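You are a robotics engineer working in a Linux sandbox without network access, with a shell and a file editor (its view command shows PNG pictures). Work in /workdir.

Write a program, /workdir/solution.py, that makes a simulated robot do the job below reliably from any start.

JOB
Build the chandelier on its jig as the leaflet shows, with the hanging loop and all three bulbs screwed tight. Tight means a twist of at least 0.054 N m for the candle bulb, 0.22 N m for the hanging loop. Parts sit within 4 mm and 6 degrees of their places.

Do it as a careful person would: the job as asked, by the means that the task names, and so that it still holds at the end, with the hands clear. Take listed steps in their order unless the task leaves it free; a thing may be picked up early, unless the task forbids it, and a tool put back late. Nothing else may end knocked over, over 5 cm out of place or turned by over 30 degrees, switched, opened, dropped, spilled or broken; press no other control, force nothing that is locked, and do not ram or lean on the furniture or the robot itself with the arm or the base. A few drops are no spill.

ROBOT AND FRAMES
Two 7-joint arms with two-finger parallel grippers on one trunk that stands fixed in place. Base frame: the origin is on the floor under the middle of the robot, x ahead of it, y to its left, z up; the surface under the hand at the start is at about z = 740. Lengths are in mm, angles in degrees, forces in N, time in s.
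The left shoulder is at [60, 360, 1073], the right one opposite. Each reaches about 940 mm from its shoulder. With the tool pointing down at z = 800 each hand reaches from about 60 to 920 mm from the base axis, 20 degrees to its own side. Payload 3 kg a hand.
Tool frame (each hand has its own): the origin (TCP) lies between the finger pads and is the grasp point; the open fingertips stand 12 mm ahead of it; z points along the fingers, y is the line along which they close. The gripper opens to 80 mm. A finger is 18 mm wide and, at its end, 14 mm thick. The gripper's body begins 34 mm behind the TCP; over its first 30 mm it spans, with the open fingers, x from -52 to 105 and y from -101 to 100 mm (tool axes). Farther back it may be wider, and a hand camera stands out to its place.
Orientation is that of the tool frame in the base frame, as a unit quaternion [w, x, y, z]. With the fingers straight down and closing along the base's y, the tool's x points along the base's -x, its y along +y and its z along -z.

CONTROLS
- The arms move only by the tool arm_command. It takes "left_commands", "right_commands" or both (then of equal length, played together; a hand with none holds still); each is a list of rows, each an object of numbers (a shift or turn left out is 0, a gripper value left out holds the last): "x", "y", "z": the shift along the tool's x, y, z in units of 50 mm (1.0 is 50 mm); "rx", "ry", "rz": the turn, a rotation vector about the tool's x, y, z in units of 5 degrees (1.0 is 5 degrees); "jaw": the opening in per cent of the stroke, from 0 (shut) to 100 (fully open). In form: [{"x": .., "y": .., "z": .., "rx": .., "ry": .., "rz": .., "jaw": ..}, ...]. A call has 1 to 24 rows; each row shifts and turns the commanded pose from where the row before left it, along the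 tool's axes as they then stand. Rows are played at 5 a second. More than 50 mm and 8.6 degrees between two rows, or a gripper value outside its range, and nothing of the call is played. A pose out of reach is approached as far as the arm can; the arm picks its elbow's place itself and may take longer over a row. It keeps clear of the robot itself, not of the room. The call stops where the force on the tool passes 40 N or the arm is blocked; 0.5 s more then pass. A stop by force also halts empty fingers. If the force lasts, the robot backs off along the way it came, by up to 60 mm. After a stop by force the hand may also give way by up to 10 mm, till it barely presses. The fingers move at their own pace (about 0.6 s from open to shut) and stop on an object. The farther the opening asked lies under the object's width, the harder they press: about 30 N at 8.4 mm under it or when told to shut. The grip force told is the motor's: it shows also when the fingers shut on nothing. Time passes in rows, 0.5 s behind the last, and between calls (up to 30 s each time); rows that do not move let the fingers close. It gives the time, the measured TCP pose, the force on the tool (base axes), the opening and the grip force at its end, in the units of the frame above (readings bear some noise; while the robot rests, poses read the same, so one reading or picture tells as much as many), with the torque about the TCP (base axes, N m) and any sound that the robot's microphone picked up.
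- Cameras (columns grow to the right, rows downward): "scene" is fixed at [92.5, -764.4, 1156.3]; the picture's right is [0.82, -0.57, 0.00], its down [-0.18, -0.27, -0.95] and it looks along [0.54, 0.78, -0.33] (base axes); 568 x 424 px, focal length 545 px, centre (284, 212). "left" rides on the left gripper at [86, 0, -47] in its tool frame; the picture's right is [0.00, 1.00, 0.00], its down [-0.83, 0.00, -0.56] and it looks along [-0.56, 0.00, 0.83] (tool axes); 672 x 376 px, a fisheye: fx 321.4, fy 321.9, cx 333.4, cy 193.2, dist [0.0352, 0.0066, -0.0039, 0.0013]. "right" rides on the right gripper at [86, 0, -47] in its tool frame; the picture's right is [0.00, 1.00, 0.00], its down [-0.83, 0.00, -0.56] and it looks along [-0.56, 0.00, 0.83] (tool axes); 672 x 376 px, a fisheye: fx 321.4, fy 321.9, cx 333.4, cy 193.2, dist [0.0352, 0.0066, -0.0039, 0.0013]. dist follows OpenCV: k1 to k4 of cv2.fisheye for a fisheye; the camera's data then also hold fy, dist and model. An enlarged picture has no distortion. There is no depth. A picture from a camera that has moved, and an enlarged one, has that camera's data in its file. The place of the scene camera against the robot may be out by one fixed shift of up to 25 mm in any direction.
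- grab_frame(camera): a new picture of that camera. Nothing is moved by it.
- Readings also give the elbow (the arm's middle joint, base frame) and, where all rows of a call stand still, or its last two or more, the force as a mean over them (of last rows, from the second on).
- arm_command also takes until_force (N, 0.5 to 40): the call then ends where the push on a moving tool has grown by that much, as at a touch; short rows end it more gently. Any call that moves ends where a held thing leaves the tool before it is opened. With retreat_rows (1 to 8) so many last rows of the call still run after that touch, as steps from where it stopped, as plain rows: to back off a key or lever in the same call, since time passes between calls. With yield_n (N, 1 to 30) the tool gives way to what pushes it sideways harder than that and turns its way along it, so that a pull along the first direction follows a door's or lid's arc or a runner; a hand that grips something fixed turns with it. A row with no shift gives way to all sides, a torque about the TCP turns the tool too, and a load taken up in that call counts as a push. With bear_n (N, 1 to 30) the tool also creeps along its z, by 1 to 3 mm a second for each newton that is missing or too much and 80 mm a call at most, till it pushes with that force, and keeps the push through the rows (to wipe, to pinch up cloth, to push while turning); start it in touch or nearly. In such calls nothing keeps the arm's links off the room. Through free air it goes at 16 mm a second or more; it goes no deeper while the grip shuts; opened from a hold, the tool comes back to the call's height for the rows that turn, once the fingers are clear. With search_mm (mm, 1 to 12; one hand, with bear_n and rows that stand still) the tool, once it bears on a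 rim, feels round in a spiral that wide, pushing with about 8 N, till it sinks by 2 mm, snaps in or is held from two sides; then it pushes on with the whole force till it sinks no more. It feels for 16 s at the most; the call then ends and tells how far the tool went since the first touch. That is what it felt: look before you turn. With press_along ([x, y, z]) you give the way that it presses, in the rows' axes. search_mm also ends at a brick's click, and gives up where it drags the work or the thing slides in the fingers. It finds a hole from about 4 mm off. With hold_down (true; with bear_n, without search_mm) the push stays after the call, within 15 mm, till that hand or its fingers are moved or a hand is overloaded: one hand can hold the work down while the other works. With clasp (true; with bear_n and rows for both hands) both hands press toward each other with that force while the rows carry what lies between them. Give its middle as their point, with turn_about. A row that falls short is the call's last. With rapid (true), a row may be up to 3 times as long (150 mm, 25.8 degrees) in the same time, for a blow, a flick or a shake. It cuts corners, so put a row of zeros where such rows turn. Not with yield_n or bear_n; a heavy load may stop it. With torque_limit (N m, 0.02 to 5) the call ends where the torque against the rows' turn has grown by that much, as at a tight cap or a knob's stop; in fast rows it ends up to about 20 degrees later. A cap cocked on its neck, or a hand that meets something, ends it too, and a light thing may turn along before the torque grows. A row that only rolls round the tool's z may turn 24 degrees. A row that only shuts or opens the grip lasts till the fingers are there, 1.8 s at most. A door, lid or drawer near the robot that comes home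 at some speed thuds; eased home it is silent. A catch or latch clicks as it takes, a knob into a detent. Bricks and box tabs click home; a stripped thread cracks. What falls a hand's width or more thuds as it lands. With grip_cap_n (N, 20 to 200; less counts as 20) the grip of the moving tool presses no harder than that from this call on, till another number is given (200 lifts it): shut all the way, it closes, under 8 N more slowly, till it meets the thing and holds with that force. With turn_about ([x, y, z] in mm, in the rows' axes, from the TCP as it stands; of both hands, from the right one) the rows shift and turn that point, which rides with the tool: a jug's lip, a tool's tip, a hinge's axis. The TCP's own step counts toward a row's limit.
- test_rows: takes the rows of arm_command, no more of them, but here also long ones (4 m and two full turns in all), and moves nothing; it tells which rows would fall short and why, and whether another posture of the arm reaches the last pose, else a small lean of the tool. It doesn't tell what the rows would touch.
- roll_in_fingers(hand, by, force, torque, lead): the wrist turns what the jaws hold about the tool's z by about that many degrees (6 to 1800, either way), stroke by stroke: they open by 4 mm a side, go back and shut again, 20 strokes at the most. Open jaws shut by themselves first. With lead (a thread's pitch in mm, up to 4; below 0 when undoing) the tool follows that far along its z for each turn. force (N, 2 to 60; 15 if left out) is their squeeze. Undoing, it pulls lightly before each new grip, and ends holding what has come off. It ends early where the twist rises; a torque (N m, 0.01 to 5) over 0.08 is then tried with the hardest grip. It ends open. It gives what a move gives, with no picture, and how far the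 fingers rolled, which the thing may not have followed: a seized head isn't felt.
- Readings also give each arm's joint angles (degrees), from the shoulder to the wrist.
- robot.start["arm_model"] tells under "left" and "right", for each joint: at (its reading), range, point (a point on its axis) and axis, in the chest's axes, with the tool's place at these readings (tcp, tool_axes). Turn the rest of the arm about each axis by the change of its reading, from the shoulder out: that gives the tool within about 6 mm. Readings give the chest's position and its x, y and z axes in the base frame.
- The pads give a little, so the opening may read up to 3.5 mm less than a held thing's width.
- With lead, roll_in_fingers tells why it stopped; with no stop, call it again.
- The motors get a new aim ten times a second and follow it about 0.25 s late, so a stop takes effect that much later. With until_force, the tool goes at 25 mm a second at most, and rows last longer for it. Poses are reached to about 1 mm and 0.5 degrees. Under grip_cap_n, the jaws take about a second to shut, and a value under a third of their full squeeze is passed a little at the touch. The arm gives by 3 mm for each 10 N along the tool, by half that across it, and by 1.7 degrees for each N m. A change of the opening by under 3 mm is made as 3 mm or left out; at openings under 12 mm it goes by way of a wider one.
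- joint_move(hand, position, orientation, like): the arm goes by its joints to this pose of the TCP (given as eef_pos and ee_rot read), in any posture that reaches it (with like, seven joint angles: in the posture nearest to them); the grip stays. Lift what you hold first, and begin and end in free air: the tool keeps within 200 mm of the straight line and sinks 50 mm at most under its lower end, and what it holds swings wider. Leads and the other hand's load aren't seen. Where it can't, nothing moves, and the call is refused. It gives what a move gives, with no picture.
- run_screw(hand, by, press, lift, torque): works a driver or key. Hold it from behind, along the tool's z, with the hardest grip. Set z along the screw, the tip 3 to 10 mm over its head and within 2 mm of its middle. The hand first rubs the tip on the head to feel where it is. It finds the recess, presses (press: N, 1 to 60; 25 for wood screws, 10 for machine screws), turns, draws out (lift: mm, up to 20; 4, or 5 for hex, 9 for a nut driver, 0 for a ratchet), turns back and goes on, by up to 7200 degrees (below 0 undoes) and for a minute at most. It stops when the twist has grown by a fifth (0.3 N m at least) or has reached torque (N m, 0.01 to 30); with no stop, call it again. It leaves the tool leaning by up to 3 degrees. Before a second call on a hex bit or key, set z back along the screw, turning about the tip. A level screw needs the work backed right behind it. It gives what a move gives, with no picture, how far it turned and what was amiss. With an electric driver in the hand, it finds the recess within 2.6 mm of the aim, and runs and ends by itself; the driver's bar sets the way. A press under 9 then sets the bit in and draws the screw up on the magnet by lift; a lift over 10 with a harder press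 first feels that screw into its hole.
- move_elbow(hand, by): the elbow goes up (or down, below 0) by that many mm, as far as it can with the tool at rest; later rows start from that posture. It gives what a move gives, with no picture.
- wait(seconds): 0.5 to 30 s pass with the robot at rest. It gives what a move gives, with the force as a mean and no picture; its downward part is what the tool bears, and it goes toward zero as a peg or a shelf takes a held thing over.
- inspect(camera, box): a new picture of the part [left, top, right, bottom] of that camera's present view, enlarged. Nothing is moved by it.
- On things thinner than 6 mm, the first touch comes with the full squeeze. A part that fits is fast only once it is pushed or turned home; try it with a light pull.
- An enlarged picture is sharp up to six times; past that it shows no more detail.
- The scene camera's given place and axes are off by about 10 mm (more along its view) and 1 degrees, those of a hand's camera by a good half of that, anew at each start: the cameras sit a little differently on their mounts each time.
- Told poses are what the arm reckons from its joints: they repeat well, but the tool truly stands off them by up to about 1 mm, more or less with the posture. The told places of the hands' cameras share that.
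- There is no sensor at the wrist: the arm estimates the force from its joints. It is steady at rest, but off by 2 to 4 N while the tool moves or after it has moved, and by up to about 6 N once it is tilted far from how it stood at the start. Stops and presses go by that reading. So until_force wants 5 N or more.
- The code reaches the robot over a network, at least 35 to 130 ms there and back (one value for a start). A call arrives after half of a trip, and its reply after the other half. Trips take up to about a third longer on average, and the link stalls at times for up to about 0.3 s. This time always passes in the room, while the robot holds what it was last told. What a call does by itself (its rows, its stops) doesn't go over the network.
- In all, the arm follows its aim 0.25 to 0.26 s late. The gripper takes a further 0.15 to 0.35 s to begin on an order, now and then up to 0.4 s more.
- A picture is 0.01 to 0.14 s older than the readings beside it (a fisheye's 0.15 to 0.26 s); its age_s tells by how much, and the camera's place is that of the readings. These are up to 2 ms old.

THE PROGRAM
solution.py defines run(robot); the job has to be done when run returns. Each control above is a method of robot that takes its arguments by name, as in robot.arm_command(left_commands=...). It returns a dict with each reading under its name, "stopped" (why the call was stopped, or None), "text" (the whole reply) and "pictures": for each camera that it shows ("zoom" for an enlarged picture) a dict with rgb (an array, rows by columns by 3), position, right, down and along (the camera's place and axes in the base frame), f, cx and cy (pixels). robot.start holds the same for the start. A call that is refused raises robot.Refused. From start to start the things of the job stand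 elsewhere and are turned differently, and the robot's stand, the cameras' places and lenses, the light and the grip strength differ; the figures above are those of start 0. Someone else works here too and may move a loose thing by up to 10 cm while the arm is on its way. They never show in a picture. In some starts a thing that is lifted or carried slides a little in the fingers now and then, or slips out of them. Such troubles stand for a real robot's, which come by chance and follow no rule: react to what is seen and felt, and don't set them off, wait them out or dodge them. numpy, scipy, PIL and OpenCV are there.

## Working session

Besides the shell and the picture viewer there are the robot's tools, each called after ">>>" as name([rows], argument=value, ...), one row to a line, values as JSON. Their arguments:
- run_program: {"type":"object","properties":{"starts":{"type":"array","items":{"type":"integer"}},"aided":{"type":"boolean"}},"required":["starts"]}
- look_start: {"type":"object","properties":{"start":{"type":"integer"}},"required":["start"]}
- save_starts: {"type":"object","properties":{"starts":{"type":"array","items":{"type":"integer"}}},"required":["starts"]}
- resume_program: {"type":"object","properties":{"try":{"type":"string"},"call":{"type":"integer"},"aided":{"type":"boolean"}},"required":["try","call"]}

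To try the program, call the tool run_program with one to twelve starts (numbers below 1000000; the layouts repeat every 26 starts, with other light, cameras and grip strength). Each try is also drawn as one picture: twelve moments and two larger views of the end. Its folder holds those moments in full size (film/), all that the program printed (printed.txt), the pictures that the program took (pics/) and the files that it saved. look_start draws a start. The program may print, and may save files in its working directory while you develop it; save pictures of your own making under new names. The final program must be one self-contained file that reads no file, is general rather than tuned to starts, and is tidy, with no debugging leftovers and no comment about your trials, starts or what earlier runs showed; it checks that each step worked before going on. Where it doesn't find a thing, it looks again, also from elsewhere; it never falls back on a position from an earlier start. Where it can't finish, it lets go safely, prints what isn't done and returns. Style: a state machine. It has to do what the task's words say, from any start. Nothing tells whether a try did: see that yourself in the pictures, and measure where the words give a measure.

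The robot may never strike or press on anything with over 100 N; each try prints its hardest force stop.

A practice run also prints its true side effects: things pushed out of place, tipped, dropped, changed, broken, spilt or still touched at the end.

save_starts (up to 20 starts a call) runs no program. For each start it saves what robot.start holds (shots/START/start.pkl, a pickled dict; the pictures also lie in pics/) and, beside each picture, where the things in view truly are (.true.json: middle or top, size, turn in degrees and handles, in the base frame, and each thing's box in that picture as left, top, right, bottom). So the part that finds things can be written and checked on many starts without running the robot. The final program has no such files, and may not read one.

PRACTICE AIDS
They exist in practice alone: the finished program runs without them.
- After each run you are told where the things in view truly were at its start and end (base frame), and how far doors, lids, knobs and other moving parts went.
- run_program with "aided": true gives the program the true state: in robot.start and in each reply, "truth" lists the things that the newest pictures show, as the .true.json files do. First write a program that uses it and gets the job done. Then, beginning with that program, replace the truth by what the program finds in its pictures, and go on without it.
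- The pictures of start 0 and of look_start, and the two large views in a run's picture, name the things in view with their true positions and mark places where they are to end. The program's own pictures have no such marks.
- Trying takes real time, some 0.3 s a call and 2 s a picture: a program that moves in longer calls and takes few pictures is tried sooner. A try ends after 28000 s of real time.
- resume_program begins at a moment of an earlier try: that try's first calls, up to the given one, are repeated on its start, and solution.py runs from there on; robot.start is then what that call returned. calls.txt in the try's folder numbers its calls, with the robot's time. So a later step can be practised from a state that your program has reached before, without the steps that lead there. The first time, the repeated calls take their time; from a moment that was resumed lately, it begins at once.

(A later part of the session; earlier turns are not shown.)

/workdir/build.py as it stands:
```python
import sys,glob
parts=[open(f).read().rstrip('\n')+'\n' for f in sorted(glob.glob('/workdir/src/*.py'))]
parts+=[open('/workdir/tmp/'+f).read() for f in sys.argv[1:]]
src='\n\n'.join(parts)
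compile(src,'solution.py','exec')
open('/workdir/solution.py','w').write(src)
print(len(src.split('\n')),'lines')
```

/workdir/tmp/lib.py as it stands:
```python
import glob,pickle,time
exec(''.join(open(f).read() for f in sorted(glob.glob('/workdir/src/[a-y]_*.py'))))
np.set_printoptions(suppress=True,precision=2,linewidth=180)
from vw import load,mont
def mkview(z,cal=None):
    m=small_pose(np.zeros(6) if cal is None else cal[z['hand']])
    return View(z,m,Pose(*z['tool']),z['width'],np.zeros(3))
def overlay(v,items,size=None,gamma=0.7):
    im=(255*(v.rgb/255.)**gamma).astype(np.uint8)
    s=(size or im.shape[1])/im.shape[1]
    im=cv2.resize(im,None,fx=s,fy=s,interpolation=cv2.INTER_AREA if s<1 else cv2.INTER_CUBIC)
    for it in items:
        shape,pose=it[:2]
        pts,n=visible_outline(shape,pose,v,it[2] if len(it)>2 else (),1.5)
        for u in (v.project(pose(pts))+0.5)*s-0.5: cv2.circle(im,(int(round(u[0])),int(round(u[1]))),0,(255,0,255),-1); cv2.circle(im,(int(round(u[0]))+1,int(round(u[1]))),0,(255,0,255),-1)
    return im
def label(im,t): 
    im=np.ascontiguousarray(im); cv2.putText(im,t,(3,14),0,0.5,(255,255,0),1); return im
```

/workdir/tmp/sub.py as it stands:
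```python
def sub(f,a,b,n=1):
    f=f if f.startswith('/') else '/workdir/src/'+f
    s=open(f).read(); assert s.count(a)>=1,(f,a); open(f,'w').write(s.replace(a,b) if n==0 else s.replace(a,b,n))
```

```bash
cd /workdir; cat src/i_handling.py
```

```text
# ---------------------------------------------------------------------------------------------
# Handling parts
# ---------------------------------------------------------------------------------------------

SEEN = 0.35
HOVER = 32.0
# How far a part is held off to one side while its host is measured, and how much of that is looked at.
SIGHTINGS = {"hub": (0, 110), "arm": (0, 70), "cover": (60, 45), "cup": (35, 45), "shade": (14, 150)}


class PartLost(StepFailed):
    """A part is not where it was thought to be."""

    def __init__(self, part):
        super().__init__(f"the {part.kind} is not where it should be")
        self.part = part


def sight(shop, arm, thing, spread, search, points=None):
    """Measures a thing anew, in an enlarged picture of it or of some of its points."""
    points = thing.surface(8) if points is None else points
    view = arm.zoom(points, 6 + search)
    return fit_shape(thing.shape, [view], thing.pose, spread, Pose(points.mean(0)),
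                     shop.around(thing), search)


def sight_loose(shop, arm, part):
    if stands_level(part.pose):
        spread = [4, 4, 0.7, 0, 0, 2 if part.kind in TURNED_PARTS else 0]
    else:
        spread = [4, 4, 1, 5, 5, 8]
    fit = sight(shop, arm, part, spread, 8)
    if fit.score < SEEN:
        raise PartLost(part)
    part.pose = fit.pose


def check_grip(shop, arm):
    """Measures how the part sits in the fingers; it may have slid."""
    part = arm.load
    if not arm.holds():
        raise StepFailed(f"the {part.kind} has slipped out")
    part.pose = arm.pose * arm.grip
    view = arm.zoom(part.surface(8), 12)
    twist = 3 if part.kind in TURNED_PARTS or angle_between(part.pose.axis, arm.pose.axis) < 125 else 0
    firm, slid = (fit_shape(part.shape, [view], part.pose, spread, arm.pose, shop.around(part), search)
                  for spread, search in (([1.5, 0.7, 1, 1, 2, twist], 3), ([4, 0.7, 6, 2, 8, twist], 9)))
    fit = slid if slid.score > firm.score + 0.05 else firm
    if fit.score > 0.25:
        part.pose, arm.grip = fit.pose, arm.pose.inverse() * fit.pose


def home_in(arm, tool, way, distances):
    """Nears the tool pose in steps that each take out the error of the last."""
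    for distance in distances:
        error = tool.shifted(way * distance) * arm.pose.inverse()
        if arm.feel(error * arm.aim, shift=12, until_force=12):
            raise StepFailed("the hand met something")


def close_on(arm, part, hold, tool, way):
    """Goes the last way to the tool pose, feeling for anything in between, and grips the part."""
    if arm.feel(arm.aim.shifted(tool.p - arm.pose.p), shift=5, until_force=8):
        if (arm.pose.p - tool.p) @ way > 2:
            raise StepFailed(f"the fingers met something on the way to the {part.kind}")
        arm.feel(arm.aim.shifted(way))
    if not arm.shut_on(hold.width):
        arm.jaw(opening_for(hold))
        raise PartLost(part)
    arm.take(part)
    arm.grip = settled(part.kind, hold, arm.grip)


def fetch(shop, plan):
    arm, part, hold = plan.arm, plan.part, plan.hold
    shop.set_opening(arm, opening_for(hold))
    above = part.surface(8)[:, 2].max() + HOVER - plan.tool.p[2]
    shop.travel(arm, plan.tool.shifted(UP * above))
    before = part.pose
    sight_loose(shop, arm, part)
    centre = before(UP * hold.height)
    swing = turn_of(part.pose.R @ before.R.T)[2]
    tool = plan.tool.turned(rot_z(swing), centre).shifted((part.pose(UP * hold.height) - centre) * (1, 1, 0))
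    if not np.isfinite(Scene(shop, shop.standing(part)).holding(arm, hold, [tool]).cost):
        raise StepFailed(f"there is no room for the hand at the {part.kind}")
    way = rising_way(tool)
    home_in(arm, tool, way, [above - 4, above - 10])
    close_on(arm, part, hold, tool, way)
    shop.unseat(part)
    arm.move(arm.aim.shifted(UP * 35), shift=12)
    check_grip(shop, arm)


def let_go(shop, arm, part, width):
    """Opens the fingers and lifts them above the part and whatever it sits on."""
    arm.jaw(width)
    arm.load = arm.grip = None
    top = max(thing.surface(8)[:, 2].max() for thing in shop.standing()
              if flat_distance(thing.pose.p, part.pose.p) < 6)
    clear = arm.aim.shifted(rising_way(arm.aim) * 20)
    clear = Pose((*clear.p[:2], max(top + HOVER, clear.p[2])), clear.R)
    arm.move(arm.aim.shifted(rising_way(arm.aim) * 20), clear, clear, shift=15)


def put_down(shop, arm, hold, spots):
    """Sets the held part down at the first of the spots that the hand can get to."""
    part, scene = arm.load, Scene(shop, shop.standing())
    choices = (scene.setting(arm, hold, arm.grip, spot) for spot in spots)
    tool = next((choice.tool for choice in choices if np.isfinite(choice.cost)), None)
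    if tool is None:
        raise StepFailed(f"there is no room to put the {part.kind} down")
    shop.travel(arm, tool.shifted(UP * 25))
    check_grip(shop, arm)
    gap = part.surface(2.5)[:, 2].min() - set_on_table(part.kind, part.pose)(part.shape.surface(2.5))[:, 2].min()
    landing = arm.aim.shifted(-UP * gap)
    arm.feel(landing.shifted(UP * 1.5), shift=4, until_force=12)
    arm.feel(landing.shifted(-UP * 2.5), shift=2, until_force=5)
    part.pose = set_on_table(part.kind, arm.pose * arm.grip)
    let_go(shop, arm, part, opening_for(hold._replace(aside=0)))
    sight_loose(shop, arm, part)


def set_down_here(shop):
    """Lowers the held part until it rests on whatever is under it, and lets go."""
    arm = shop.holder()
    part, gap = arm.load, arm.pose(arm.surface())[:, 2].min() - TABLE
    arm.feel(arm.aim.shifted(-UP * gap), shift=5, until_force=6)
    part.pose = arm.pose * arm.grip
    let_go(shop, arm, part, arm.width + 18)


def meeting_pose(shop, giver, taking):
    """Where the giver offers the part: both hands lean toward each other, low over the table."""
    taker, relief = shop.other(giver), Scene(shop, shop.standing()).relief
    if cKDTree(GRIPPER.surface(11)).query(taking(GRIPPER.surface(11)))[0].min() < 9:
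        raise StepFailed("the hands would touch each other")
    down, apart = unit(UP + taking.axis), unit(taking.axis - UP)
    outward = heading(90 * giver.side)
    rotation = np.c_[-UP, outward, np.cross(-UP, outward)] @ np.array([down, apart, np.cross(down, apart)])
    places = [shop.jig.pose.p + place for place in product((-200, -150), (-150, -75, 0, 75, 150),
                                                          (110, 150, 190, 240, 300))]
    offers = [Pose(place, rot_y(pitch) @ rotation) for place, pitch in product(places, (0, -15))]
    costs = np.array([(offer.p[2] - TABLE) / 25 for offer in offers])
    for arm, hand in ((giver, Pose()), (taker, taking)):
        costs += 2 * np.max([relief.crowding(arm, [offer * hand * Pose(-UP * back) for offer in offers],
                                             arm.surface()) for back in range(0, 101, 20)], 0)
    if not np.isfinite(costs.min()):
        raise StepFailed("there is no room for the hands to meet")
    return offers[int(np.argmin(costs))]


def sight_offered(giver, taker):
    """Measures the part in one hand with the other's camera; it may have swung in the fingers."""
    part, fits = giver.load, []
    view = taker.zoom(part.surface(8), 22)
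    for swing in (0, 12, -12, 24, -24, 36, -36):
        guess = part.pose.turned(turn(swing * giver.pose.R[:, 1]), giver.pose.p)
        fits.append(fit_shape(part.shape, [view], guess, [2, 2, 2, 2, 4, 2], giver.pose,
                              [(fingers(giver.width), giver.pose)], 5))
        if fits[-1].score > 0.6:
            break
    fit = max(fits, key=lambda fit: fit.score)
    if fit.score < SEEN:
        raise StepFailed(f"the {taker.name} camera does not see the {part.kind}")
    part.pose, giver.grip = fit.pose, giver.pose.inverse() * fit.pose


def hand_over(shop, giver, grip):
    """The other hand takes the held part by its top, in this grip."""
    taker, part = shop.other(giver), giver.load
    hold = TOP_HOLDS[part.kind]

    def taking():
        roll = 0 if part.kind in TURNED_PARTS else bearing(giver.grip.R[2])
        return giver.grip * Pose(R=rot_z(roll)) * grip.inverse()

    shop.park(taker)
    taker.jaw(opening_for(hold))
    shop.travel(giver, meeting_pose(shop, giver, taking()))
    check_grip(shop, giver)
    tool, back = giver.pose * taking(), part.pose.axis
    shop.fly(taker, tool.shifted(back * 100))
    taker.move(tool.shifted(back * 60), tool.shifted(back * 60), shift=20)
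    sight_offered(giver, taker)
    if angle_between(back, part.pose.axis) > 10:
        raise StepFailed(f"the {part.kind} has swung round in the fingers")
    tool = giver.pose * taking()
    home_in(taker, tool, back, [48, 40])
    try:
        close_on(taker, part, hold, tool, back)
    except StepFailed as failure:
        taker.move(tool.shifted(back * 60), shift=15)
        raise StepFailed(f"the {taker.name} hand did not get the {part.kind}") from failure
    giver.jaw(giver.width + 16)
    giver.load = giver.grip = None
    giver.move(giver.aim * Pose(-UP * 40), giver.aim * Pose(-UP * 100), shift=20)
    check_grip(shop, taker)


def holding_at(arm, goal):
    """The tool pose, nearest to the present one, that has the held part at the goal."""
    if arm.load.kind not in KEYED_PARTS:
        now = arm.pose * arm.grip
        goal = Pose(goal.p, aligning(now.axis, goal.axis) @ now.R)
    return goal * arm.grip.inverse()


def sight_host(shop, arm, seat, tool):
    """Hovers over the seat, a wide part held off to one side, and measures what it goes on."""
    host, (aside, extent) = seat.base, SIGHTINGS.get(seat.kind, (14, 45))
    hover = tool.shifted(UP * (seat.depth + 22) - aside * heading(bearing(tool.R[:, 0])))
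    lift = Scene(shop, shop.standing()).relief.lifts(arm, [hover], arm.surface(), 9)[0]
    shop.travel(arm, hover.shifted(UP * max(lift, 0)))
    check_grip(shop, arm)
    points = host.surface(5)
    mouth = seat.goal((-ARM_SPAN, 0, 35) if seat.kind == "arm" else UP * seat.depth)
    points = points[np.linalg.norm(points - mouth, axis=1) < extent]
    fit = sight(shop, arm, host, [2, 2, 0.4, 0.4, 0.4, seat.kind in KEYED_PARTS], 5, points)
    if fit.score > SEEN:
        host.pose = fit.pose
    arm.move(Pose((*holding_at(arm, seat.goal).p[:2], arm.aim.p[2]), arm.aim.R), shift=20)


def ease_in(arm, seat, tool):
    """Starts the hub into its close nest: a corner dips in, is pushed home, and the rest follows."""
    corners = [seat.goal.R @ heading(30 + 60 * i) for i in range(6)]
    corner = max(corners, key=lambda corner: corner @ tool.R[:, 1] * (-1) ** len(arm.failures))

    def tipped(ahead, height, tilt):
        pose = tool.turned(turn(tilt * np.cross(UP, corner)), seat.goal(UP * HUB_FOOT))
        return pose.shifted(ahead * corner + UP * (seat.depth + height))

    arm.move(tipped(-2.5, 12, 7), shift=10, swing=2)
    home_in(arm, tipped(-2.5, 2.6, 7), UP, [7, 4, 0])
    error = arm.aim * tipped(-2.5, 2.6, 7).inverse()
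    way = (2.5, 2.6, 7), (2.5, 0, 5), (2, -2.5, 2.5), (1.5, -4, 0), (0, -6, 0)
    arm.feel(*(error * tipped(*step) for step in way), shift=1.5, swing=0.5, until_force=10)


def insert(shop, arm, seat):
    """Slides the held part on to its seat, as far as the hand can follow it."""
    choice = Scene(shop, shop.standing(), seat).seating(arm, arm.grip)
    if not np.isfinite(choice.cost):
        raise StepFailed(f"the {arm.name} hand cannot bring the {seat.kind} to its seat")
    arm.trying = choice.tool
    sight_host(shop, arm, seat, choice.tool)
    tool, way = holding_at(arm, seat.goal), seat.goal.axis

    def left():
        return (arm.pose.p - tool.p) @ way

    if seat.kind == "hub":
        ease_in(arm, seat, tool)
    else:
        home_in(arm, tool, way, [seat.depth + gap for gap in (14, 8, 3)])
    lowest, before = choice.drop or -3, np.inf
    for _ in range(7):
        arm.feel(arm.aim.shifted(-way * (left() - lowest)), shift=2.5, until_force=5)
        blocked, before = abs(left() - before) < 1.5, left()
        if blocked and seat.kind != "hub" and (left() > seat.depth - 5 or seat.kind == "arm"):
            arm.play([{}] * 2, bear_n=5, search_mm=3, press_along=list(-way @ arm.pose.R))
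            arm.aim, before = arm.pose, np.inf
        if not arm.holds():
            raise StepFailed(f"the {seat.kind} has slipped out")
        if left() < choice.drop + 2.5:
            break
    if left() > max(choice.drop + 2.5, seat.depth - 25):
        raise StepFailed(f"the {seat.kind} does not go on")
    arm.load.pose = seat.upright(Pose(seat.goal.p, (arm.pose * arm.grip).R))


def check_seated(shop, arm, seat, part):
    """Makes sure that the part is down on its seat; a part that is stuck higher up is found."""
    part.pose = seat.upright(Pose(seat.goal(-UP * seat.thread), part.pose.R))
    spread, points = [3, 3, 2, 1, 1, 2 if part.kind in TURNED_PARTS else 0], part.surface(8)
    for heights in np.arange(0, seat.thread + 4, 3), np.arange(0, seat.depth + seat.thread + 6, 5):
        view = arm.zoom(np.concatenate([points, points + UP * heights[-1]]), 12)
        fit = max((fit_shape(part.shape, [view], part.pose.shifted(UP * height), spread, None,
                             shop.around(part), 6) for height in heights), key=lambda fit: fit.score)
        if fit.score > SEEN and seat.bears(fit.pose):
            part.pose = fit.pose
            return
    if fit.score < SEEN + 0.1:
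        raise PartLost(part)
    part.pose = fit.pose
    raise StepFailed(f"the {part.kind} is not down on its seat")
```

```bash
cd /workdir; cat src/j_screwing.py src/k_machine.py; cat tmp/dev.py tmp/full.py
```

```text
# ---------------------------------------------------------------------------------------------
# Screwing
# ---------------------------------------------------------------------------------------------

# A thread: its pitch, the twist (N m) to read for it to be surely tight and the one to aim at,
# degrees for each row, and where to grip the part and how wide to open round it.
Thread = namedtuple("Thread", "pitch tight aim swing hold opening")
THREADS = {"bulb": Thread(2.5, 0.19, 0.28, 8, Hold(42, 32), 48),
           "loop": Thread(1.4, 0.3, 0.42, 6, Hold(44, 6), 46)}
MOST_STROKES = 70


class Crank:
    """Turns a part on its thread, stroke by stroke, within the sweep that the hand has room for.

    The hand starts at the sweep's beginning, with the part in its fingers or between them.
    The twist's reading has an offset, which shows whenever the fingers open after a stroke.
    """

    def __init__(self, shop, arm, seat):
        self.arm, self.seat, self.part, self.thread = arm, seat, seat.part, THREADS[seat.kind]
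        self.rotation, self.angle, self.turned = arm.aim.R, 0.0, 0.0
        self.offsets, self.borne, self.gained = [], [], [0.0]
        tools = [arm.aim.turned(rot_z(azimuth), self.part.pose.p) for azimuth in AZIMUTHS]
        costs = Scene(shop, shop.standing(), seat).around.crowding(arm, tools, hand_surface(50))
        steps = max(2, free_turns(np.r_[0, 0, 0, costs[3:]])[0])
        while steps > 2 and not arm.reaches(tools[1:steps + 1]):
            steps -= 1
        self.sweep = 10.0 * steps

    def turn(self, angle, **options):
        """Turns the gripped part clockwise, following the thread; returns why it was stopped."""
        arm, start, lead = self.arm, self.arm.aim, self.thread.pitch / 360
        steps = np.linspace(0, angle, math.ceil(angle / self.thread.swing - 0.01) + 1)[1:]
        poses = [start.turned(rot_z(-step), self.part.pose.p).shifted(-UP * lead * step)
                 for step in steps]
        before = bearing(arm.pose.R[:, 0])
        stopped = arm.feel(*poses, swing=8.5, **options)
        short = (angle - before + bearing(arm.pose.R[:, 0]) + 60) % 360 - 60
        self.angle, self.turned = self.angle + angle - short, self.turned + angle - short
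        sunk = min(lead * self.turned, self.seat.thread)
        self.part.pose = Pose((*self.part.pose.p[:2], self.seat.goal.p[2] - sunk),
                              rot_z(short - angle) @ self.part.pose.R)
        if "torque" not in stopped if stopped else short > 5:
            raise StepFailed(f"the {self.part.kind} could not be turned: {stopped or 'out of reach'}")
        return stopped

    def twist(self):
        """The twist on the part; it reads true only after a clockwise turn."""
        return self.arm.read("moment")[2] - np.median(self.offsets or [0])

    def nip_up(self):
        """Turns on in small steps while the twist rises; tells whether it has risen."""
        twists = [self.twist()]
        while sum(twists[-2:]) < 2 * self.thread.aim and len(twists) < 14:
            if self.angle > self.sweep + 6:
                break
            if len(twists) > 6 and max(twists[-3:]) < 0.15:
                return False
            self.turn(2)
            twists.append(self.twist())
        return True

    def stroke(self):
        """Turns to the end of the sweep, or until the part has come to bear."""
        step = 4
        while self.sweep - self.angle > 3:
            stopped = self.turn(min(self.sweep - self.angle, step), torque_limit=0.25)
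            if (stopped or self.twist() > 0.2) and self.nip_up():
                break
            step = 24 * self.thread.swing

    def release(self):
        """Opens the fingers; the twist falls by as much as the part has borne."""
        arm, before = self.arm, self.arm.read("moment")[2]
        arm.jaw(self.thread.opening)
        arm.load = arm.grip = None
        self.offsets.append(arm.read("moment")[2])
        self.borne.append(before - self.offsets[-1])
        self.gained.append(self.turned)

    def is_tight(self):
        """Whether the part has borne the twist twice running, and has hardly turned any more."""
        firm = sum(twist > self.thread.tight for twist in self.borne[-2:])
        return firm == 2 and self.gained[-1] - self.gained[-2] < min(45, self.sweep - 3)

    def is_hopeless(self):
        turns = self.seat.thread / self.thread.pitch
        return self.turned > 360 * (turns + 2) or len(self.borne) > MOST_STROKES

    def grip(self):
        if not self.arm.shut_on(self.thread.hold.width):
            raise StepFailed(f"the fingers did not get the {self.part.kind}")

    def turn_back(self):
        """Takes the open hand back: for a bulb all the way, for the loop to its flat sides."""
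        arm, start = self.arm, 0.0
        if self.part.kind == "loop":
            start = (bearing(self.rotation[:, 1]) - bearing(self.part.pose.R[:, 0])) % 180
        if start > self.sweep - 10:
            raise StepFailed(f"there is no room to turn the {self.part.kind}")
        centre = self.part.pose(UP * self.thread.hold.height)
        angles = np.linspace(self.angle, start, math.ceil(abs(self.angle - start) / 8) + 2)
        arm.move(*(Pose(centre, rot_z(-angle) @ self.rotation) for angle in angles), swing=8.5)
        home_in(arm, arm.aim, UP, [0])
        self.angle = start


def hover_over(shop, seat):
    """Brings an open hand over a part that stands on its thread; returns that arm."""
    scene = Scene(shop, shop.standing(), seat)
    choice, arm = min(((scene.seating(arm, top_grip(seat.kind, 0, tilt)), arm)
                       for arm, tilt in product(shop.arms, (0, 10))), key=lambda pair: pair[0].cost)
    if not np.isfinite(choice.cost):
        raise StepFailed(f"no hand can get at the {seat.kind}")
    arm.trying = choice.tool
    shop.set_opening(arm, THREADS[seat.kind].opening)
    shop.travel(arm, choice.tool.shifted(UP * 55))
    return arm


def sight_on_thread(shop, arm, seat, play):
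    """Measures a part that stands on its thread; tells whether it was seen."""
    fit = sight(shop, arm, seat.part, [2, 2, play, 1, 1, 10 if seat.kind == "loop" else 0], 8)
    if fit.score > SEEN:
        seat.part.pose = seat.upright(fit.pose)
    return fit.score > SEEN


def reach_round(arm, seat):
    tool = Pose(seat.part.pose(UP * THREADS[seat.kind].hold.height), arm.aim.R)
    if arm.feel(tool, shift=5, until_force=10):
        raise StepFailed(f"the fingers met something on the way to the {seat.kind}")


def screw_tight(shop, seat):
    """Screws the part down on its seat until it is tight; returns the arm that did it."""
    thread, arm = THREADS[seat.kind], shop.holder()
    if arm is None:
        arm = hover_over(shop, seat)
        if not sight_on_thread(shop, arm, seat, 4):
            raise PartLost(seat.part)
        reach_round(arm, seat)
    try:
        crank = Crank(shop, arm, seat)
        if arm.load:
            arm.feel(arm.aim.shifted(-UP))
            crank.turn(min(crank.sweep, 120), torque_limit=0.6)
            crank.release()
        while not crank.is_tight():
            if crank.is_hopeless():
                raise StepFailed(f"the {seat.kind} does not come tight")
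            crank.turn_back()
            crank.grip()
            crank.stroke()
            crank.release()
        return arm
    finally:
        let_go(shop, arm, seat.part, thread.opening)


def true_up(shop, seat):
    """Screwing swings a chandelier arm within its play; this takes it back by its bulb."""
    arm, peg = hover_over(shop, seat), seat.base.pose((-ARM_SPAN, 0, 0))
    for extra in (0.4, 0.8, 1.2):
        if not sight_on_thread(shop, arm, seat, 0.5):
            break
        error = wrap(bearing(seat.home - peg) - bearing(seat.part.pose.p - peg))
        if abs(error) < 0.8:
            break
        reach_round(arm, seat)
        try:
            arm.jaw(0)
            home_in(arm, arm.pose.turned(rot_z(error + np.sign(error) * extra), peg), UP, [0, 0])
        finally:
            let_go(shop, arm, seat.part, THREADS[seat.kind].opening)
    arm.trying = None
# ---------------------------------------------------------------------------------------------
# The job
# ---------------------------------------------------------------------------------------------

class State(Enum):
    FIND_JIG = auto()
    CALIBRATE = auto()
    SURVEY = auto()
    PLAN = auto()
    FETCH = auto()
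    HAND_OVER = auto()
    PUT_ASIDE = auto()
    INSERT = auto()
    SCREW = auto()
    TRUE_UP = auto()
    RECOVER = auto()
    PUT_BACK = auto()
    SEARCH = auto()
    FINISH = auto()
    GIVE_UP = auto()
    END = auto()


class Builder:
    """The state machine. Each state is the method of its name, which returns the next state."""
    SURVEYS = ((0, 180), (60, 150), (-60, 210))
    MOST_FAILURES, MOST_TRIES = 12, 3

    def __init__(self, robot):
        self.robot = robot
        self.shop = Workshop(robot)
        self.planner = Planner(self.shop)
        self.views = []
        self.seat = self.move = self.origin = self.failed = self.trouble = None
        self.lost = self.lost_at = None
        self.failures = self.tries = self.surveys = 0

    def run(self):
        state = State.FIND_JIG
        while state is not State.END:
            try:
                state = getattr(self, state.name.lower())()
            except (StepFailed, self.robot.Refused) as failure:
                self.failed, self.trouble = state, failure
                self.failures += 1
                state = State.RECOVER if self.failures < self.MOST_FAILURES else State.GIVE_UP
            except CannotFinish as reason:
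                self.trouble, state = reason, State.GIVE_UP

    def find_jig(self):
        find_jig(self.shop)
        return State.CALIBRATE

    def calibrate(self):
        for arm in self.shop.arms[::-1]:
            if not arm.calibrated:
                self.views += calibrate(self.shop, arm)
                self.views += overview(self.shop, arm, *self.SURVEYS[0])
        return State.SURVEY

    def survey(self):
        """Finds all parts that are not known; each further round looks from other places."""
        shop = self.shop
        if not self.views:
            for arm in shop.arms:
                self.views += overview(shop, arm, *self.SURVEYS[self.surveys])
        missing = take_stock(shop, self.views, bool(shop.seats or self.surveys))
        if shop.seats:
            missing = take_fallen(shop, self.views, missing, self.lost_at, 450)
        self.views, self.surveys = [], self.surveys + 1
        if missing and self.surveys < len(self.SURVEYS):
            return State.SURVEY
        if missing := [kind for kind in missing if kind not in FIXTURES]:
            raise CannotFinish("not found: " + ", ".join(missing))
        if not shop.seats:
            shop.lay_out()
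        self.surveys = 0
        return State.PLAN

    def plan(self):
        self.seat, self.tries = self.shop.next_seat(), 0
        if self.seat is None:
            return State.FINISH
        if self.seat.part:
            return State.SCREW
        self.move = self.planner.next_plan(self.seat)
        return State.FETCH

    def fetch(self):
        move = self.move
        move.arm.trying, self.origin = move.tool, move.part.pose
        fetch(self.shop, move)
        move.arm.trying = None
        return self.onward()

    def onward(self):
        if self.move.spot:
            return State.PUT_ASIDE
        return State.INSERT if self.shop.holder() is self.move.placer else State.HAND_OVER

    def hand_over(self):
        hand_over(self.shop, self.move.arm, self.move.grip)
        return State.INSERT

    def put_aside(self):
        put_down(self.shop, self.move.arm, self.move.hold, [self.move.spot])
        return State.PLAN

    def insert(self):
        arm, part, seat = self.move.placer, self.move.part, self.seat
        insert(self.shop, arm, seat)
        if seat.thread:
            seat.part = part
            return State.SCREW
        let_go(self.shop, arm, part, opening_for(TOP_HOLDS[part.kind]))
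        self.confirm(arm, part)
        return State.PLAN

    def screw(self):
        self.confirm(screw_tight(self.shop, self.seat), self.seat.part)
        return State.TRUE_UP if self.shop.next_seat().kind == "shade" else State.PLAN

    def true_up(self):
        for seat in self.shop.seats:
            if seat.kind == "bulb":
                true_up(self.shop, seat)
        return State.PLAN

    def confirm(self, arm, part):
        check_seated(self.shop, arm, self.seat, part)
        self.seat.part, self.seat.done = part, True
        arm.trying, self.failures = None, 0

    def take_note(self):
        """After a failed step: notes what the hands still hold, and what not to try again."""
        self.shop.arms[0].settle()
        if isinstance(self.trouble, PartLost):
            self.lost = self.trouble.part
        for arm in self.shop.arms:
            arm.aim = arm.pose
            if arm.load and not arm.holds():
                self.lost, arm.load.pose = arm.load, arm.pose * arm.grip
                arm.load = arm.grip = None
            if arm.trying and not self.lost:
                arm.failures.append(arm.trying)
            arm.trying = None

    def recover(self):
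        self.take_note()
        if self.lost:
            return State.SEARCH
        if self.shop.holder():
            self.tries += 1
            return self.onward() if self.tries < self.MOST_TRIES else State.PUT_BACK
        if self.failed in (State.FIND_JIG, State.CALIBRATE, State.SURVEY):
            return self.failed
        return State.PLAN

    def put_back(self):
        shop, arm = self.shop, self.shop.holder()
        part, hold, origin = arm.load, self.move.hold, self.origin
        if arm is not self.move.arm:
            hold, origin = TOP_HOLDS[part.kind], Pose(origin(part.shape.middle))
        spots = [spot for _, spot in self.planner.spots(part, origin)]
        put_down(shop, arm, hold, [origin] if part.kind == "arm" and origin is self.origin else spots)
        return State.PLAN

    def search(self):
        """Looks for a lost part: on its seat, then round where it was last, then everywhere."""
        shop, part, seat = self.shop, self.lost, self.seat
        self.lost_at = place = vec(*part.pose(part.shape.middle)[:2], TABLE)
        if part in shop.things:
            shop.things.remove(part)
        shop.unseat(part)
        views = look_round(shop, place)
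        self.lost = None
        if part.kind == seat.kind and (found := find_on_seat(shop, seat, views)):
            shop.things.append(found)
            if seat.thread or seat.bears(found.pose):
                seat.part, seat.done = found, not seat.thread
        check_neighbours(shop, views, place)
        missing = take_fallen(shop, views, take_stock(shop, views, True, place), place, 200)
        return State.SURVEY if missing else State.PLAN

    def finish(self):
        for arm in self.shop.arms:
            self.shop.park(arm)
        print("The chandelier is built.")
        return State.END

    def give_up(self):
        for free_hand in (self.put_back, self.put_back, lambda: set_down_here(self.shop)):
            try:
                self.take_note()
                if self.shop.holder():
                    free_hand()
                for arm in self.shop.arms:
                    self.shop.park(arm)
                break
            except (StepFailed, self.robot.Refused) as failure:
                print(f"While stopping: {failure}.")
        undone = [seat.kind for seat in self.shop.seats if not seat.done] or ["everything"]
        print(f"Stopped: {self.trouble}. Not done: {', '.join(undone)}.")
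        return State.END


def run(robot):
    Builder(robot).run()

# ---- development harness ----
import pickle, os, time, traceback, sys
np.set_printoptions(suppress=True, precision=1, linewidth=200)
LOG = open('dev.txt', 'w') if __name__ != 'offline' else sys.stdout
def log(*a):
    print(*a, file=LOG); LOG.flush()
COUNT = [0]
TRUTH = {}
class Spy:
    def __init__(s, robot):
        s.r = robot; s.start = robot.start; s.Refused = robot.Refused; s.calls = open('calls_dev.txt', 'w')
    def __getattr__(s, name):
        def f(**k):
            t = time.time()
            try:
                r = getattr(s.r, name)(**k)
            except s.r.Refused as e:
                print('REFUSED', name, e, file=s.calls); s.calls.flush(); raise
            COUNT[0] += 1
            h = k.get('hand') or k.get('camera') or ('left' if 'left_commands' in k else 'right')
            o = {a: (len(b) if a.endswith('commands') else b) for a, b in k.items()}
            if h + '_eef_pos' in r and name not in ('inspect', 'grab_frame', 'test_rows'):
                print(COUNT[0], '%.1f' % r['time'], name, o, 'p', np.array(r[h + '_eef_pos']), 'F', np.array(r[h + '_force']), 'M', r[h + '_moment'], 'w', r[h + '_grip_width'], r[h + '_finger_force'], r['stopped'], 'q', np.array(r[h + '_joint angles']).round().astype(int).tolist(), 'e', np.array(r[h + '_elbow']).round().astype(int).tolist(),
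                      '|', ' '.join(l for l in r['text'].split('\n') if not l.startswith(('left_', 'right_', 'time', 'chest'))) [:400], '%.1fs' % (time.time() - t), file=s.calls)
            else:
                print(COUNT[0], name, o, r['text'][:200].replace('\n', ' ') if name == 'test_rows' else '', '%.1fs' % (time.time() - t), file=s.calls)
            s.calls.flush()
            if r.get('truth') is not None: TRUTH['now'] = r['truth']
            return r
        return f
_view = Arm.view
def _keep(self, data):
    v = _view(self, data)
    z = dict(data, hand=self.name, tool=(v.tool.p, v.tool.R), width=self.width, bias=self.bias, mount=(self.mount.p, self.mount.R), truth=TRUTH.get('now'), n=COUNT[0])
    z['jpg'] = cv2.imencode('.png', z.pop('rgb')[:, :, ::-1])[1]
    os.makedirs('v', exist_ok=True) if False else None
    pickle.dump(z, open('v%04d.pkl' % COUNT[0], 'wb'))
    v.n = COUNT[0]
    return v
Arm.view = _keep
_fit = fit_shape
FITS = []
def fit_shape(shape, views, guess, spread, frame=None, others=(), search=0.0):
    f = _fit(shape, views, guess, spread, frame, others, search)
    name = next((k for k, s in SHAPES.items() if s is shape), '?')
    ns = [getattr(v, 'n', 0) for v in views]
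    log('   fit', name, ns, 'at', f.pose.p, 'd', f.pose.p - guess.p, 'r', turn_of(f.pose.R @ guess.R.T), 'score %.2f' % f.score)
    FITS.append((name, ns, (guess.p, guess.R), (f.pose.p, f.pose.R), f.score))
    pickle.dump(FITS, open('fits.pkl', 'wb'))
    return f
def _state(self):
    s=self.shop
    return dict(things=[(t.kind,t.pose.p,t.pose.R) for t in s.things],seats=[(s.things.index(x.part) if x.part in s.things else None,x.done) for x in s.seats],
      arms=[((a.mount.p,a.mount.R),a.bias,a.parked,a.lane) for a in s.arms],area=s.area,call=COUNT[0]+BASE[0],start={k:v for k,v in START.items()})
BASE=[0]; START={}
def _wrap(name):
    f=getattr(Builder,name)
    def g(self):
        rd=self.shop.arms[0].readings
        if name=='plan':
            pickle.dump(_state(self),open('st%04d.pkl'%(COUNT[0]+BASE[0]),'wb'))
        log('##',name,'call',COUNT[0]+BASE[0],'t',rd['time'],self.seat.kind if self.seat else '',('TROUBLE: %s'%self.trouble)[:260] if name in('recover','give_up') else '')
        if name=='recover': print('R',COUNT[0]+BASE[0],self.failed.name,self.seat.kind if self.seat else '',str(self.trouble)[:60])
        r=f(self)
        if name=='plan' and r is State.FETCH:
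            p=self.move; log('   PLAN',p.part.kind,p.part.pose.p,p.arm.name,'az %.0f tilt %.0f'%(bearing(p.tool.R[:,0]),angle_between(p.tool.axis,-UP)),p.hold,p.placer.name,p.spot.p if p.spot else 'seat','%.1f'%p.cost)
        if name=='calibrate':
            for a in self.shop.arms: log('CAL',a.name,a.mount.p,turn_of(a.mount.R).round(2).tolist(),a.bias,self.shop.jig.pose.p)
        if name=='survey' and not os.path.exists('stock.pkl'): pickle.dump([(t.kind,t.pose.p,t.pose.R) for t in self.shop.things],open('stock.pkl','wb'))
        if name in('insert','screw','fetch','hand_over','put_aside'): tr(self.move.part.kind if self.move else self.seat.kind)
        return r
    setattr(Builder,name,g)
for _s in State:
    if _s is not State.END: _wrap(_s.name.lower())
def tr(name):
    t=TRUTH.get('now') or []
    t=t['things'] if isinstance(t,dict) else t
    if t: log('   truth',[(x['centre'],x['yaw'],x['tilt']) for x in t if name in x['name']])
def run(robot):
    spy=Spy(robot); st=None
    if 'arm_model' not in robot.start or 'left' not in robot.start.get('pictures',{}) or robot.start['time']>0:
        st=pickle.load(open(open('/workdir/tmp/resume.txt').read().strip(),'rb'))
        spy.start=dict(robot.start,**st['start']); BASE[0]=COUNT[0]=st['call']; BASE[0]=0
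    START.update(arm_model=spy.start['arm_model'],pictures={h:dict(spy.start['pictures'][h],rgb=np.zeros((376,672,0),np.uint8)) for h in HANDS})
    b=Builder(spy); s=b.shop
    try:
        if st:
            s.things=[Thing(k,Pose(p,R)) for k,p,R in st['things']]; s.jig=s.of_kind('jig')[0]; s.lay_out(); s.area=st['area']
            for x,(i,d) in zip(s.seats,st['seats']): x.part,x.done=(None if i is None else s.things[i]),d
            for a,(m,bias,parked,lane) in zip(s.arms,st['arms']): a.mount,a.bias,a.parked,a.lane,a.calibrated=Pose(*m),bias,parked,lane,True; a.aim=a.pose
            b.find_jig=lambda:State.PLAN
        b.run()
        log('## END',s.arms[0].readings['time'],time.process_time())
    except Exception: log(traceback.format_exc()); print('EXC')
```

```bash
cd /workdir/tmp; cat sub.py; cat p1.py; python3 - <<'E'
from sub import sub
sub('i_handling.py','[0].min() < 9:','[0].min() < 6:')
E
nproc; ls ../runs | tail -3
```

```text
def sub(f,a,b,n=1):
    f=f if f.startswith('/') else '/workdir/src/'+f
    s=open(f).read(); assert s.count(a)>=1,(f,a); open(f,'w').write(s.replace(a,b) if n==0 else s.replace(a,b,n))
from top import *
import sys
class Fake: start=pickle.load(open('../shots/0/start.pkl','rb'))
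def describe(t): return 'az %.0f tilt %.0f'%(bearing(t.R[:,0]),angle_between(t.axis,-UP))
def sim(s,verbose=False):
    shop=Workshop(Fake); shop.things=stock(s); shop.jig=shop.things[0]; shop.lay_out(); P=Planner(shop); t0=time.time(); out=[]; worst=0
    if 1:
        while seat:=shop.next_seat():
            t=time.time()
            try: p=P.next_plan(seat)
            except CannotFinish as e:
                print(s,'FAIL',e,[(x.pose.p,bearing(x.pose.axis)) for x in shop.loose() if x.kind==seat.kind],seat.goal.p,' '.join(out),flush=True); return shop
            worst=max(worst,time.time()-t)
            if verbose: print('  ',p.part.kind,p.part.pose.p,p.arm.name,describe(p.tool),'->',p.placer.name,p.spot.p if p.spot else describe(P.scene([p.part],seat).seating(p.placer,p.grip).tool),'cost %.1f'%p.cost,'%.1fs'%(time.time()-t))
            tl=round(angle_between(p.tool.axis,-UP))
            shop.unseat(p.part)
            if p.spot: p.part.pose=p.spot; out.append('(%s%s%d:%d)'%(p.part.kind,p.arm.name[0].upper(),tl,p.cost))
            else: p.part.pose=seat.goal.shifted(-UP*seat.thread); seat.part=p.part; seat.done=True; out.append('%s%s%s:%d'%(p.part.kind[:3],p.arm.name[0].upper(),tl or '',p.cost))
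    print(s,'OK %.0fs worst %.0f'%(time.time()-t0,worst),' '.join(out),flush=True); return shop
if __name__=='__main__':
    for s in sys.argv[1:]: sim(int(s),len(sys.argv)==2)
2
039_start57
039_start58
039_start59
```

```bash
cd /workdir; python3 build.py dev.py full.py; cd tmp; cat top.py | head -40; (timeout 560 python3 p1.py 0 2 4 6 8 10 12 14 16 18 20 22 24 > o1.txt 2>&1 &) ; timeout 560 python3 p1.py 1 3 5 7 9 11 13 15 17 19 21 23 25 > o2.txt 2>&1; sleep 5; cat o1.txt o2.txt | cut -c1-420
```

```text
2684 lines
from lib import *
import sys
COL={'arm':(0,0,0),'cover':(60,60,60),'column':(0,0,200),'collar':(200,150,0),'loop':(200,0,0),'cup':(220,180,60),'sleeve':(0,160,0),'bulb':(255,0,255),'shade':(0,200,220),'hub':(120,80,40),'rack':(150,110,70),'strip':(170,130,90),'leaflet':(200,200,200)}
def topview(things,extra=(),scale=0.5,title=''):
    im=np.full((int(800*scale),int(1400*scale),3),255,np.uint8)
    def px(p): return (np.c_[(700-p[:,1]),(1000-p[:,0])]*scale).astype(int)
    for t in sorted(things,key=lambda t:t.kind not in('leaflet','rack','strip','hub')):
        u=px(t.surface(2.5)); ok=(u>=0).all(1)&(u<im.shape[1::-1]).all(1); im[u[ok,1],u[ok,0]]=COL.get(t.kind,(0,0,0))
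    for c,col in extra:
        u=px(c); ok=(u>=0).all(1)&(u<im.shape[1::-1]).all(1); im[u[ok,1],u[ok,0]]=col
    cv2.putText(im,title,(3,14),0,0.5,(255,0,0),1)
    return im
def stock(s):
    T=[Thing(k,Pose(p,R)) for k,p,R in pickle.load(open('/workdir/tmp/stock%d.pkl'%s,'rb'))]
    return T if T[0].kind=='jig' else [Thing('jig',T[0].pose)]+T
if __name__=='__main__':
    mont([topview(stock(s),title=str(s)) for s in (0,3,5,7,15,16,20,21)],2,'a.png')
def restore(run,n):
    st=pickle.load(open('/workdir/runs/%s/st%04d.pkl'%(run.replace('_','_start'),n),'rb'))
    class Fake: start=pickle.load(open('/workdir/shots/%d/start.pkl'%(int(run.split('_')[1])%26),'rb'))
    s=Workshop(Fake)
    s.things=[Thing(k,Pose(p,R)) for k,p,R in st['things']]; s.jig=s.of_kind('jig')[0]; s.lay_out(); s.area=st['area']
    for x,(i,d) in zip(s.seats,st['seats']): x.part,x.done=(None if i is None else s.things[i]),d
    for a,(m,bias,parked,lane) in zip(s.arms,st['arms']): a.mount,a.bias,a.parked,a.lane,a.calibrated=Pose(*m),bias,parked,lane,True
    return s
0 OK 6s worst 1 (loopR0:12) (shadeR0:10) armL:2 armL:3 armL:2 covR45:12 colL10:3 colR:2 looR:3 cupL10:4 cupL10:4 cupL20:9 sleL:2 sleL:2 sleL20:4 bulR:4 bulR:6 bulR12:9 shaL:1 shaR:1 shaR20:11
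2 OK 23s worst 9 (hubL0:13) (bulbL12:40) hubL:1 armL:9 armL:2 armL:2 covR45:17 colR:3 colR:2 (shadeR0:11) (loopR19:25) looR:4 cupR10:5 cupL:3 cupL:4 sleR:1 sleL:2 sleR30:7 bulL:5 bulR:6 bulR:7 shaR:1 shaR:1 shaL:1
4 OK 31s worst 23 (loopL0:16) (sleeveL0:8) (sleeveR20:17) armL:2 armL:2 armL:2 covR45:12 colR10:4 colR:2 looR:3 cupL10:4 cupL:3 cupL20:5 sleL:2 sleR20:5 sleL20:5 bulR:5 bulR12:14 (bulbR12:14) bulR:6 shaL:2 shaR:1 shaR:2
6 OK 15s worst 6 (loopR19:28) armL:3 armL:3 armL:2 covR45:12 colR10:2 colR20:4 looR:5 cupL10:5 cupL:4 cupL20:10 sleL:2 sleR:2 sleL:2 (shadeR0:7) bulR12:10 bulR12:11 (bulbR15:17) bulL:6 shaR10:2 shaR:1 shaL:1
8 OK 17s worst 10 (cupL0:7) (cupL20:22) (bulbL0:26) armL:2 armL:2 armL:2 covR45:12 colL:3 colR:1 looR:4 cupL10:4 cupL:3 cupL:3 sleL:2 sleL10:3 sleL20:8 bulL:12 (shadeR0:8) bulR:6 (bulbR0:13) bulR:7 shaL:1 shaR:1 shaR10:2
10 OK 13s worst 3 (cupL0:16) (hubL0:15) (shadeL45:24) (bulbL30:36) (loopL19:81) hubL:1 armL20:7 armL:2 armL:3 covL45:12 colR20:8 colR10:4 looL:10 cupL45:16 cupL:3 cupL:3 sleL10:5 sleL:1 sleL:3 bulR12:17 bulL:21 (shadeR0:12) bulR24:19 shaL20:4 shaL10:2 shaR10:3
12 OK 7s worst 2 (bulbR0:21) (sleeveR0:9) armL:3 armL:2 armL:2 covL45:12 colR:3 colR:2 (loopL0:16) looL:4 cupR10:4 cupL10:4 cupL:5 sleR:1 sleL:2 sleL:1 bulR:4 bulR12:22 bulL24:23 shaR:1 shaR10:3 shaR20:5
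14 OK 6s worst 1 (cupL20:12) armL:3 armL:2 armL:2 covR45:12 colR10:4 colR10:3 looR:6 cupR10:4 cupL:3 cupL10:4 sleL:2 sleL:2 sleR10:3 bulR:5 bulR:9 (bulbL15:12) bulR:7 shaR:1 shaR:1 shaR:2
16 OK 17s worst 6 (shadeR10:13) (hubL0:11) (cupR10:19) (bulbR0:17) (sleeveL0:17) (shadeR45:23) hubL:1 armL30:8 armL:2 armL:2 covR45:12 colR:3 colR:3 (loopR0:18) looR:4 cupR:7 cupL:3 cupR10:6 sleR10:3 sleL10:5 sleL30:6 (bulbR19:34) bulL:7 bulR:8 bulR:8 shaR10:3 shaR:1 shaR10:4
18 OK 14s worst 9 (loopR0:11) (bulbL24:28) (shadeR0:11) armL:5 armL:2 armL:2 covR45:12 colR10:4 colR:2 looR:4 cupL20:6 cupL:3 cupL20:6 sleR:2 sleL:1 sleR:2 bulL:5 bulR:7 bulR12:9 shaR:2 shaL:1 shaR:2
20 OK 8s worst 2 (bulbR15:13) (sleeveR0:10) armL:2 armL:2 armL:2 covR45:12 colR20:6 colR:2 looR:4 cupR10:4 cupL:3 cupL:5 sleR:1 sleL:2 sleR10:3 bulR:5 (shadeR0:9) bulR12:9 (bulbR0:10) bulL:6 shaR:1 shaL10:2 shaR10:3
1 OK 8s worst 3 (bulbL0:17) (bulbR15:23) armL10:3 armL:2 armL:2 covR45:13 colL:4 colR:2 looR:4 cupL10:4 cupL:3 cupR:4 sleL:2 sleL:2 sleL10:3 bulL:5 bulR:7 bulR12:13 shaR:1 shaR:1 shaR:2
3 OK 10s worst 3 (coverR0:22) (sleeveL10:10) (bulbL27:29) armL:4 armL:2 armL:3 covR45:12 colR10:4 colR:2 looR12:7 cupL10:6 cupR:3 cupL:4 sleL10:3 sleL:2 sleL10:3 bulR:7 bulL:6 (shadeR20:11) bulR:8 shaL10:3 shaR:1 shaL10:4
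5 OK 8s worst 2 (coverR0:20) armL10:6 armL:2 armL:2 covR45:12 colL:3 colR30:7 looL:3 cupR30:10 cupL:3 cupL:4 sleL10:4 sleL10:3 sleL30:7 bulR:11 bulR:6 (shadeR0:5) (bulbR15:13) bulR:6 shaR10:4 shaR:1 shaR10:3
7 OK 10s worst 5 (cupR20:14) (columnR0:11) armL10:3 armL:2 armL:2 covL45:12 colR:3 colR10:4 (loopR12:23) looR:4 cupR10:4 cupL10:4 cupR10:4 sleL:2 sleR10:4 sleR20:4 bulR:4 bulR:6 bulR12:8 shaR:1 shaR:1 shaR30:6
9 OK 13s worst 3 (shadeR0:11) (cupL10:21) (loopL15:44) (bulbL12:25) (bulbR0:22) armL:2 armL:2 armL:2 covR45:12 colL:3 colR10:3 looL:4 cupL10:4 cupL:3 cupL20:6 sleL:2 sleR10:4 sleL30:7 bulR:6 bulL:6 (shadeL30:12) bulR24:19 shaL:1 shaR:2 shaR:1
11 OK 6s worst 1 (cupR10:14) (sleeveR0:11) armL:3 armR:2 armL:2 covR45:12 colL10:4 colR:1 (sleeveR0:11) looR12:11 cupR10:4 cupR:3 cupL10:4 sleL:2 sleR:2 sleR10:7 bulR:4 bulL12:8 bulR12:9 shaR:1 shaR:1 shaR10:3
13 OK 39s worst 22 armL:2 armL:2 armL:2 covR45:12 colR10:4 colR:2 looR24:8 cupL10:4 cupL10:4 cupL30:6 sleR:1 sleL:2 sleL:2 bulR:4 (bulbL30:24) bulR:6 (bulbR40:22) bulR:6 shaR:1 shaR:1 shaR:1
15 OK 17s worst 9 (cupL20:17) (bulbR0:17) (shadeR0:15) (sleeveR20:16) armL30:8 armL:2 armL:2 covR45:12 colR10:3 colR:2 looL:3 cupR10:6 cupL:4 cupL:4 sleR10:3 sleL:2 sleL10:3 (bulbL15:20) bulL:7 bulR:7 bulR:7 shaR10:3 shaR10:3 shaR30:7
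17 OK 14s worst 8 (coverL10:22) (bulbR12:30) armL:2 armL:2 armL:2 covL45:12 colR:3 colR:2 looR:4 cupL10:4 cupR:3 cupL:3 sleL:3 sleL:2 sleL20:4 bulR:4 bulL:5 (bulbR0:11) bulL:6 shaR:1 shaR:2 shaR:2
19 OK 18s worst 12 (cupR10:14) armL:2 armL:2 armL:2 covR45:12 colR:3 colR10:3 looR:5 cupL10:4 cupR:3 cupL:4 sleL:1 sleR:1 sleL:2 bulR:6 bulR27:15 (shadeR10:8) (bulbR15:23) bulR:5 shaR:2 shaR:1 shaR:2
21 OK 7s worst 1 (loopR12:9) armR10:3 armL:2 armL:2 covL45:12 colR:3 colR10:3 looR:3 cupR10:4 cupL20:5 cupL:8 sleL:2 sleL10:4 sleL30:7 bulR:4 bulR24:13 (shadeR0:10) bulR:6 shaL:2 shaL10:3 shaR10:3
23 OK 11s worst 5 (cupR0:13) (sleeveR20:15) (sleeveR20:14) (shadeL0:11) armL:3 armL:2 armL:2 covR45:12 colR:3 colR:2 (loopL0:22) looR:4 cupL10:5 cupL:4 cupR:4 sleL:2 sleR:2 sleR:2 bulR:6 bulR24:16 (shadeR0:6) bulL:6 shaR10:2 shaL:2 shaR:2
Traceback (most recent call last):
  File "/workdir/tmp/p1.py", line 21, in <module>
    for s in sys.argv[1:]: sim(int(s),len(sys.argv)==2)
                           ~~~^^^^^^^^^^^^^^^^^^^^^^^^^
  File "/workdir/tmp/p1.py", line 6, in sim
    shop=Workshop(Fake); shop.things=stock(s); shop.jig=shop.things[0]; shop.lay_out(); P=Planner(shop); t0=time.time(); out=[]; worst=0
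                                     ~~~~~^^^
  File "/workdir/tmp/top.py", line 14, in stock
    T=[Thing(k,Pose(p,R)) for k,p,R in pickle.load(open('/workdir/tmp/stock%d.pkl'%s,'rb'))]
                                                   ~~~~^^^^^^^^^^^^^^^^^^^^^^^^^^^^^^^^^^^
FileNotFoundError: [Errno 2] No such file or directory: '/workdir/tmp/stock25.pkl'
```

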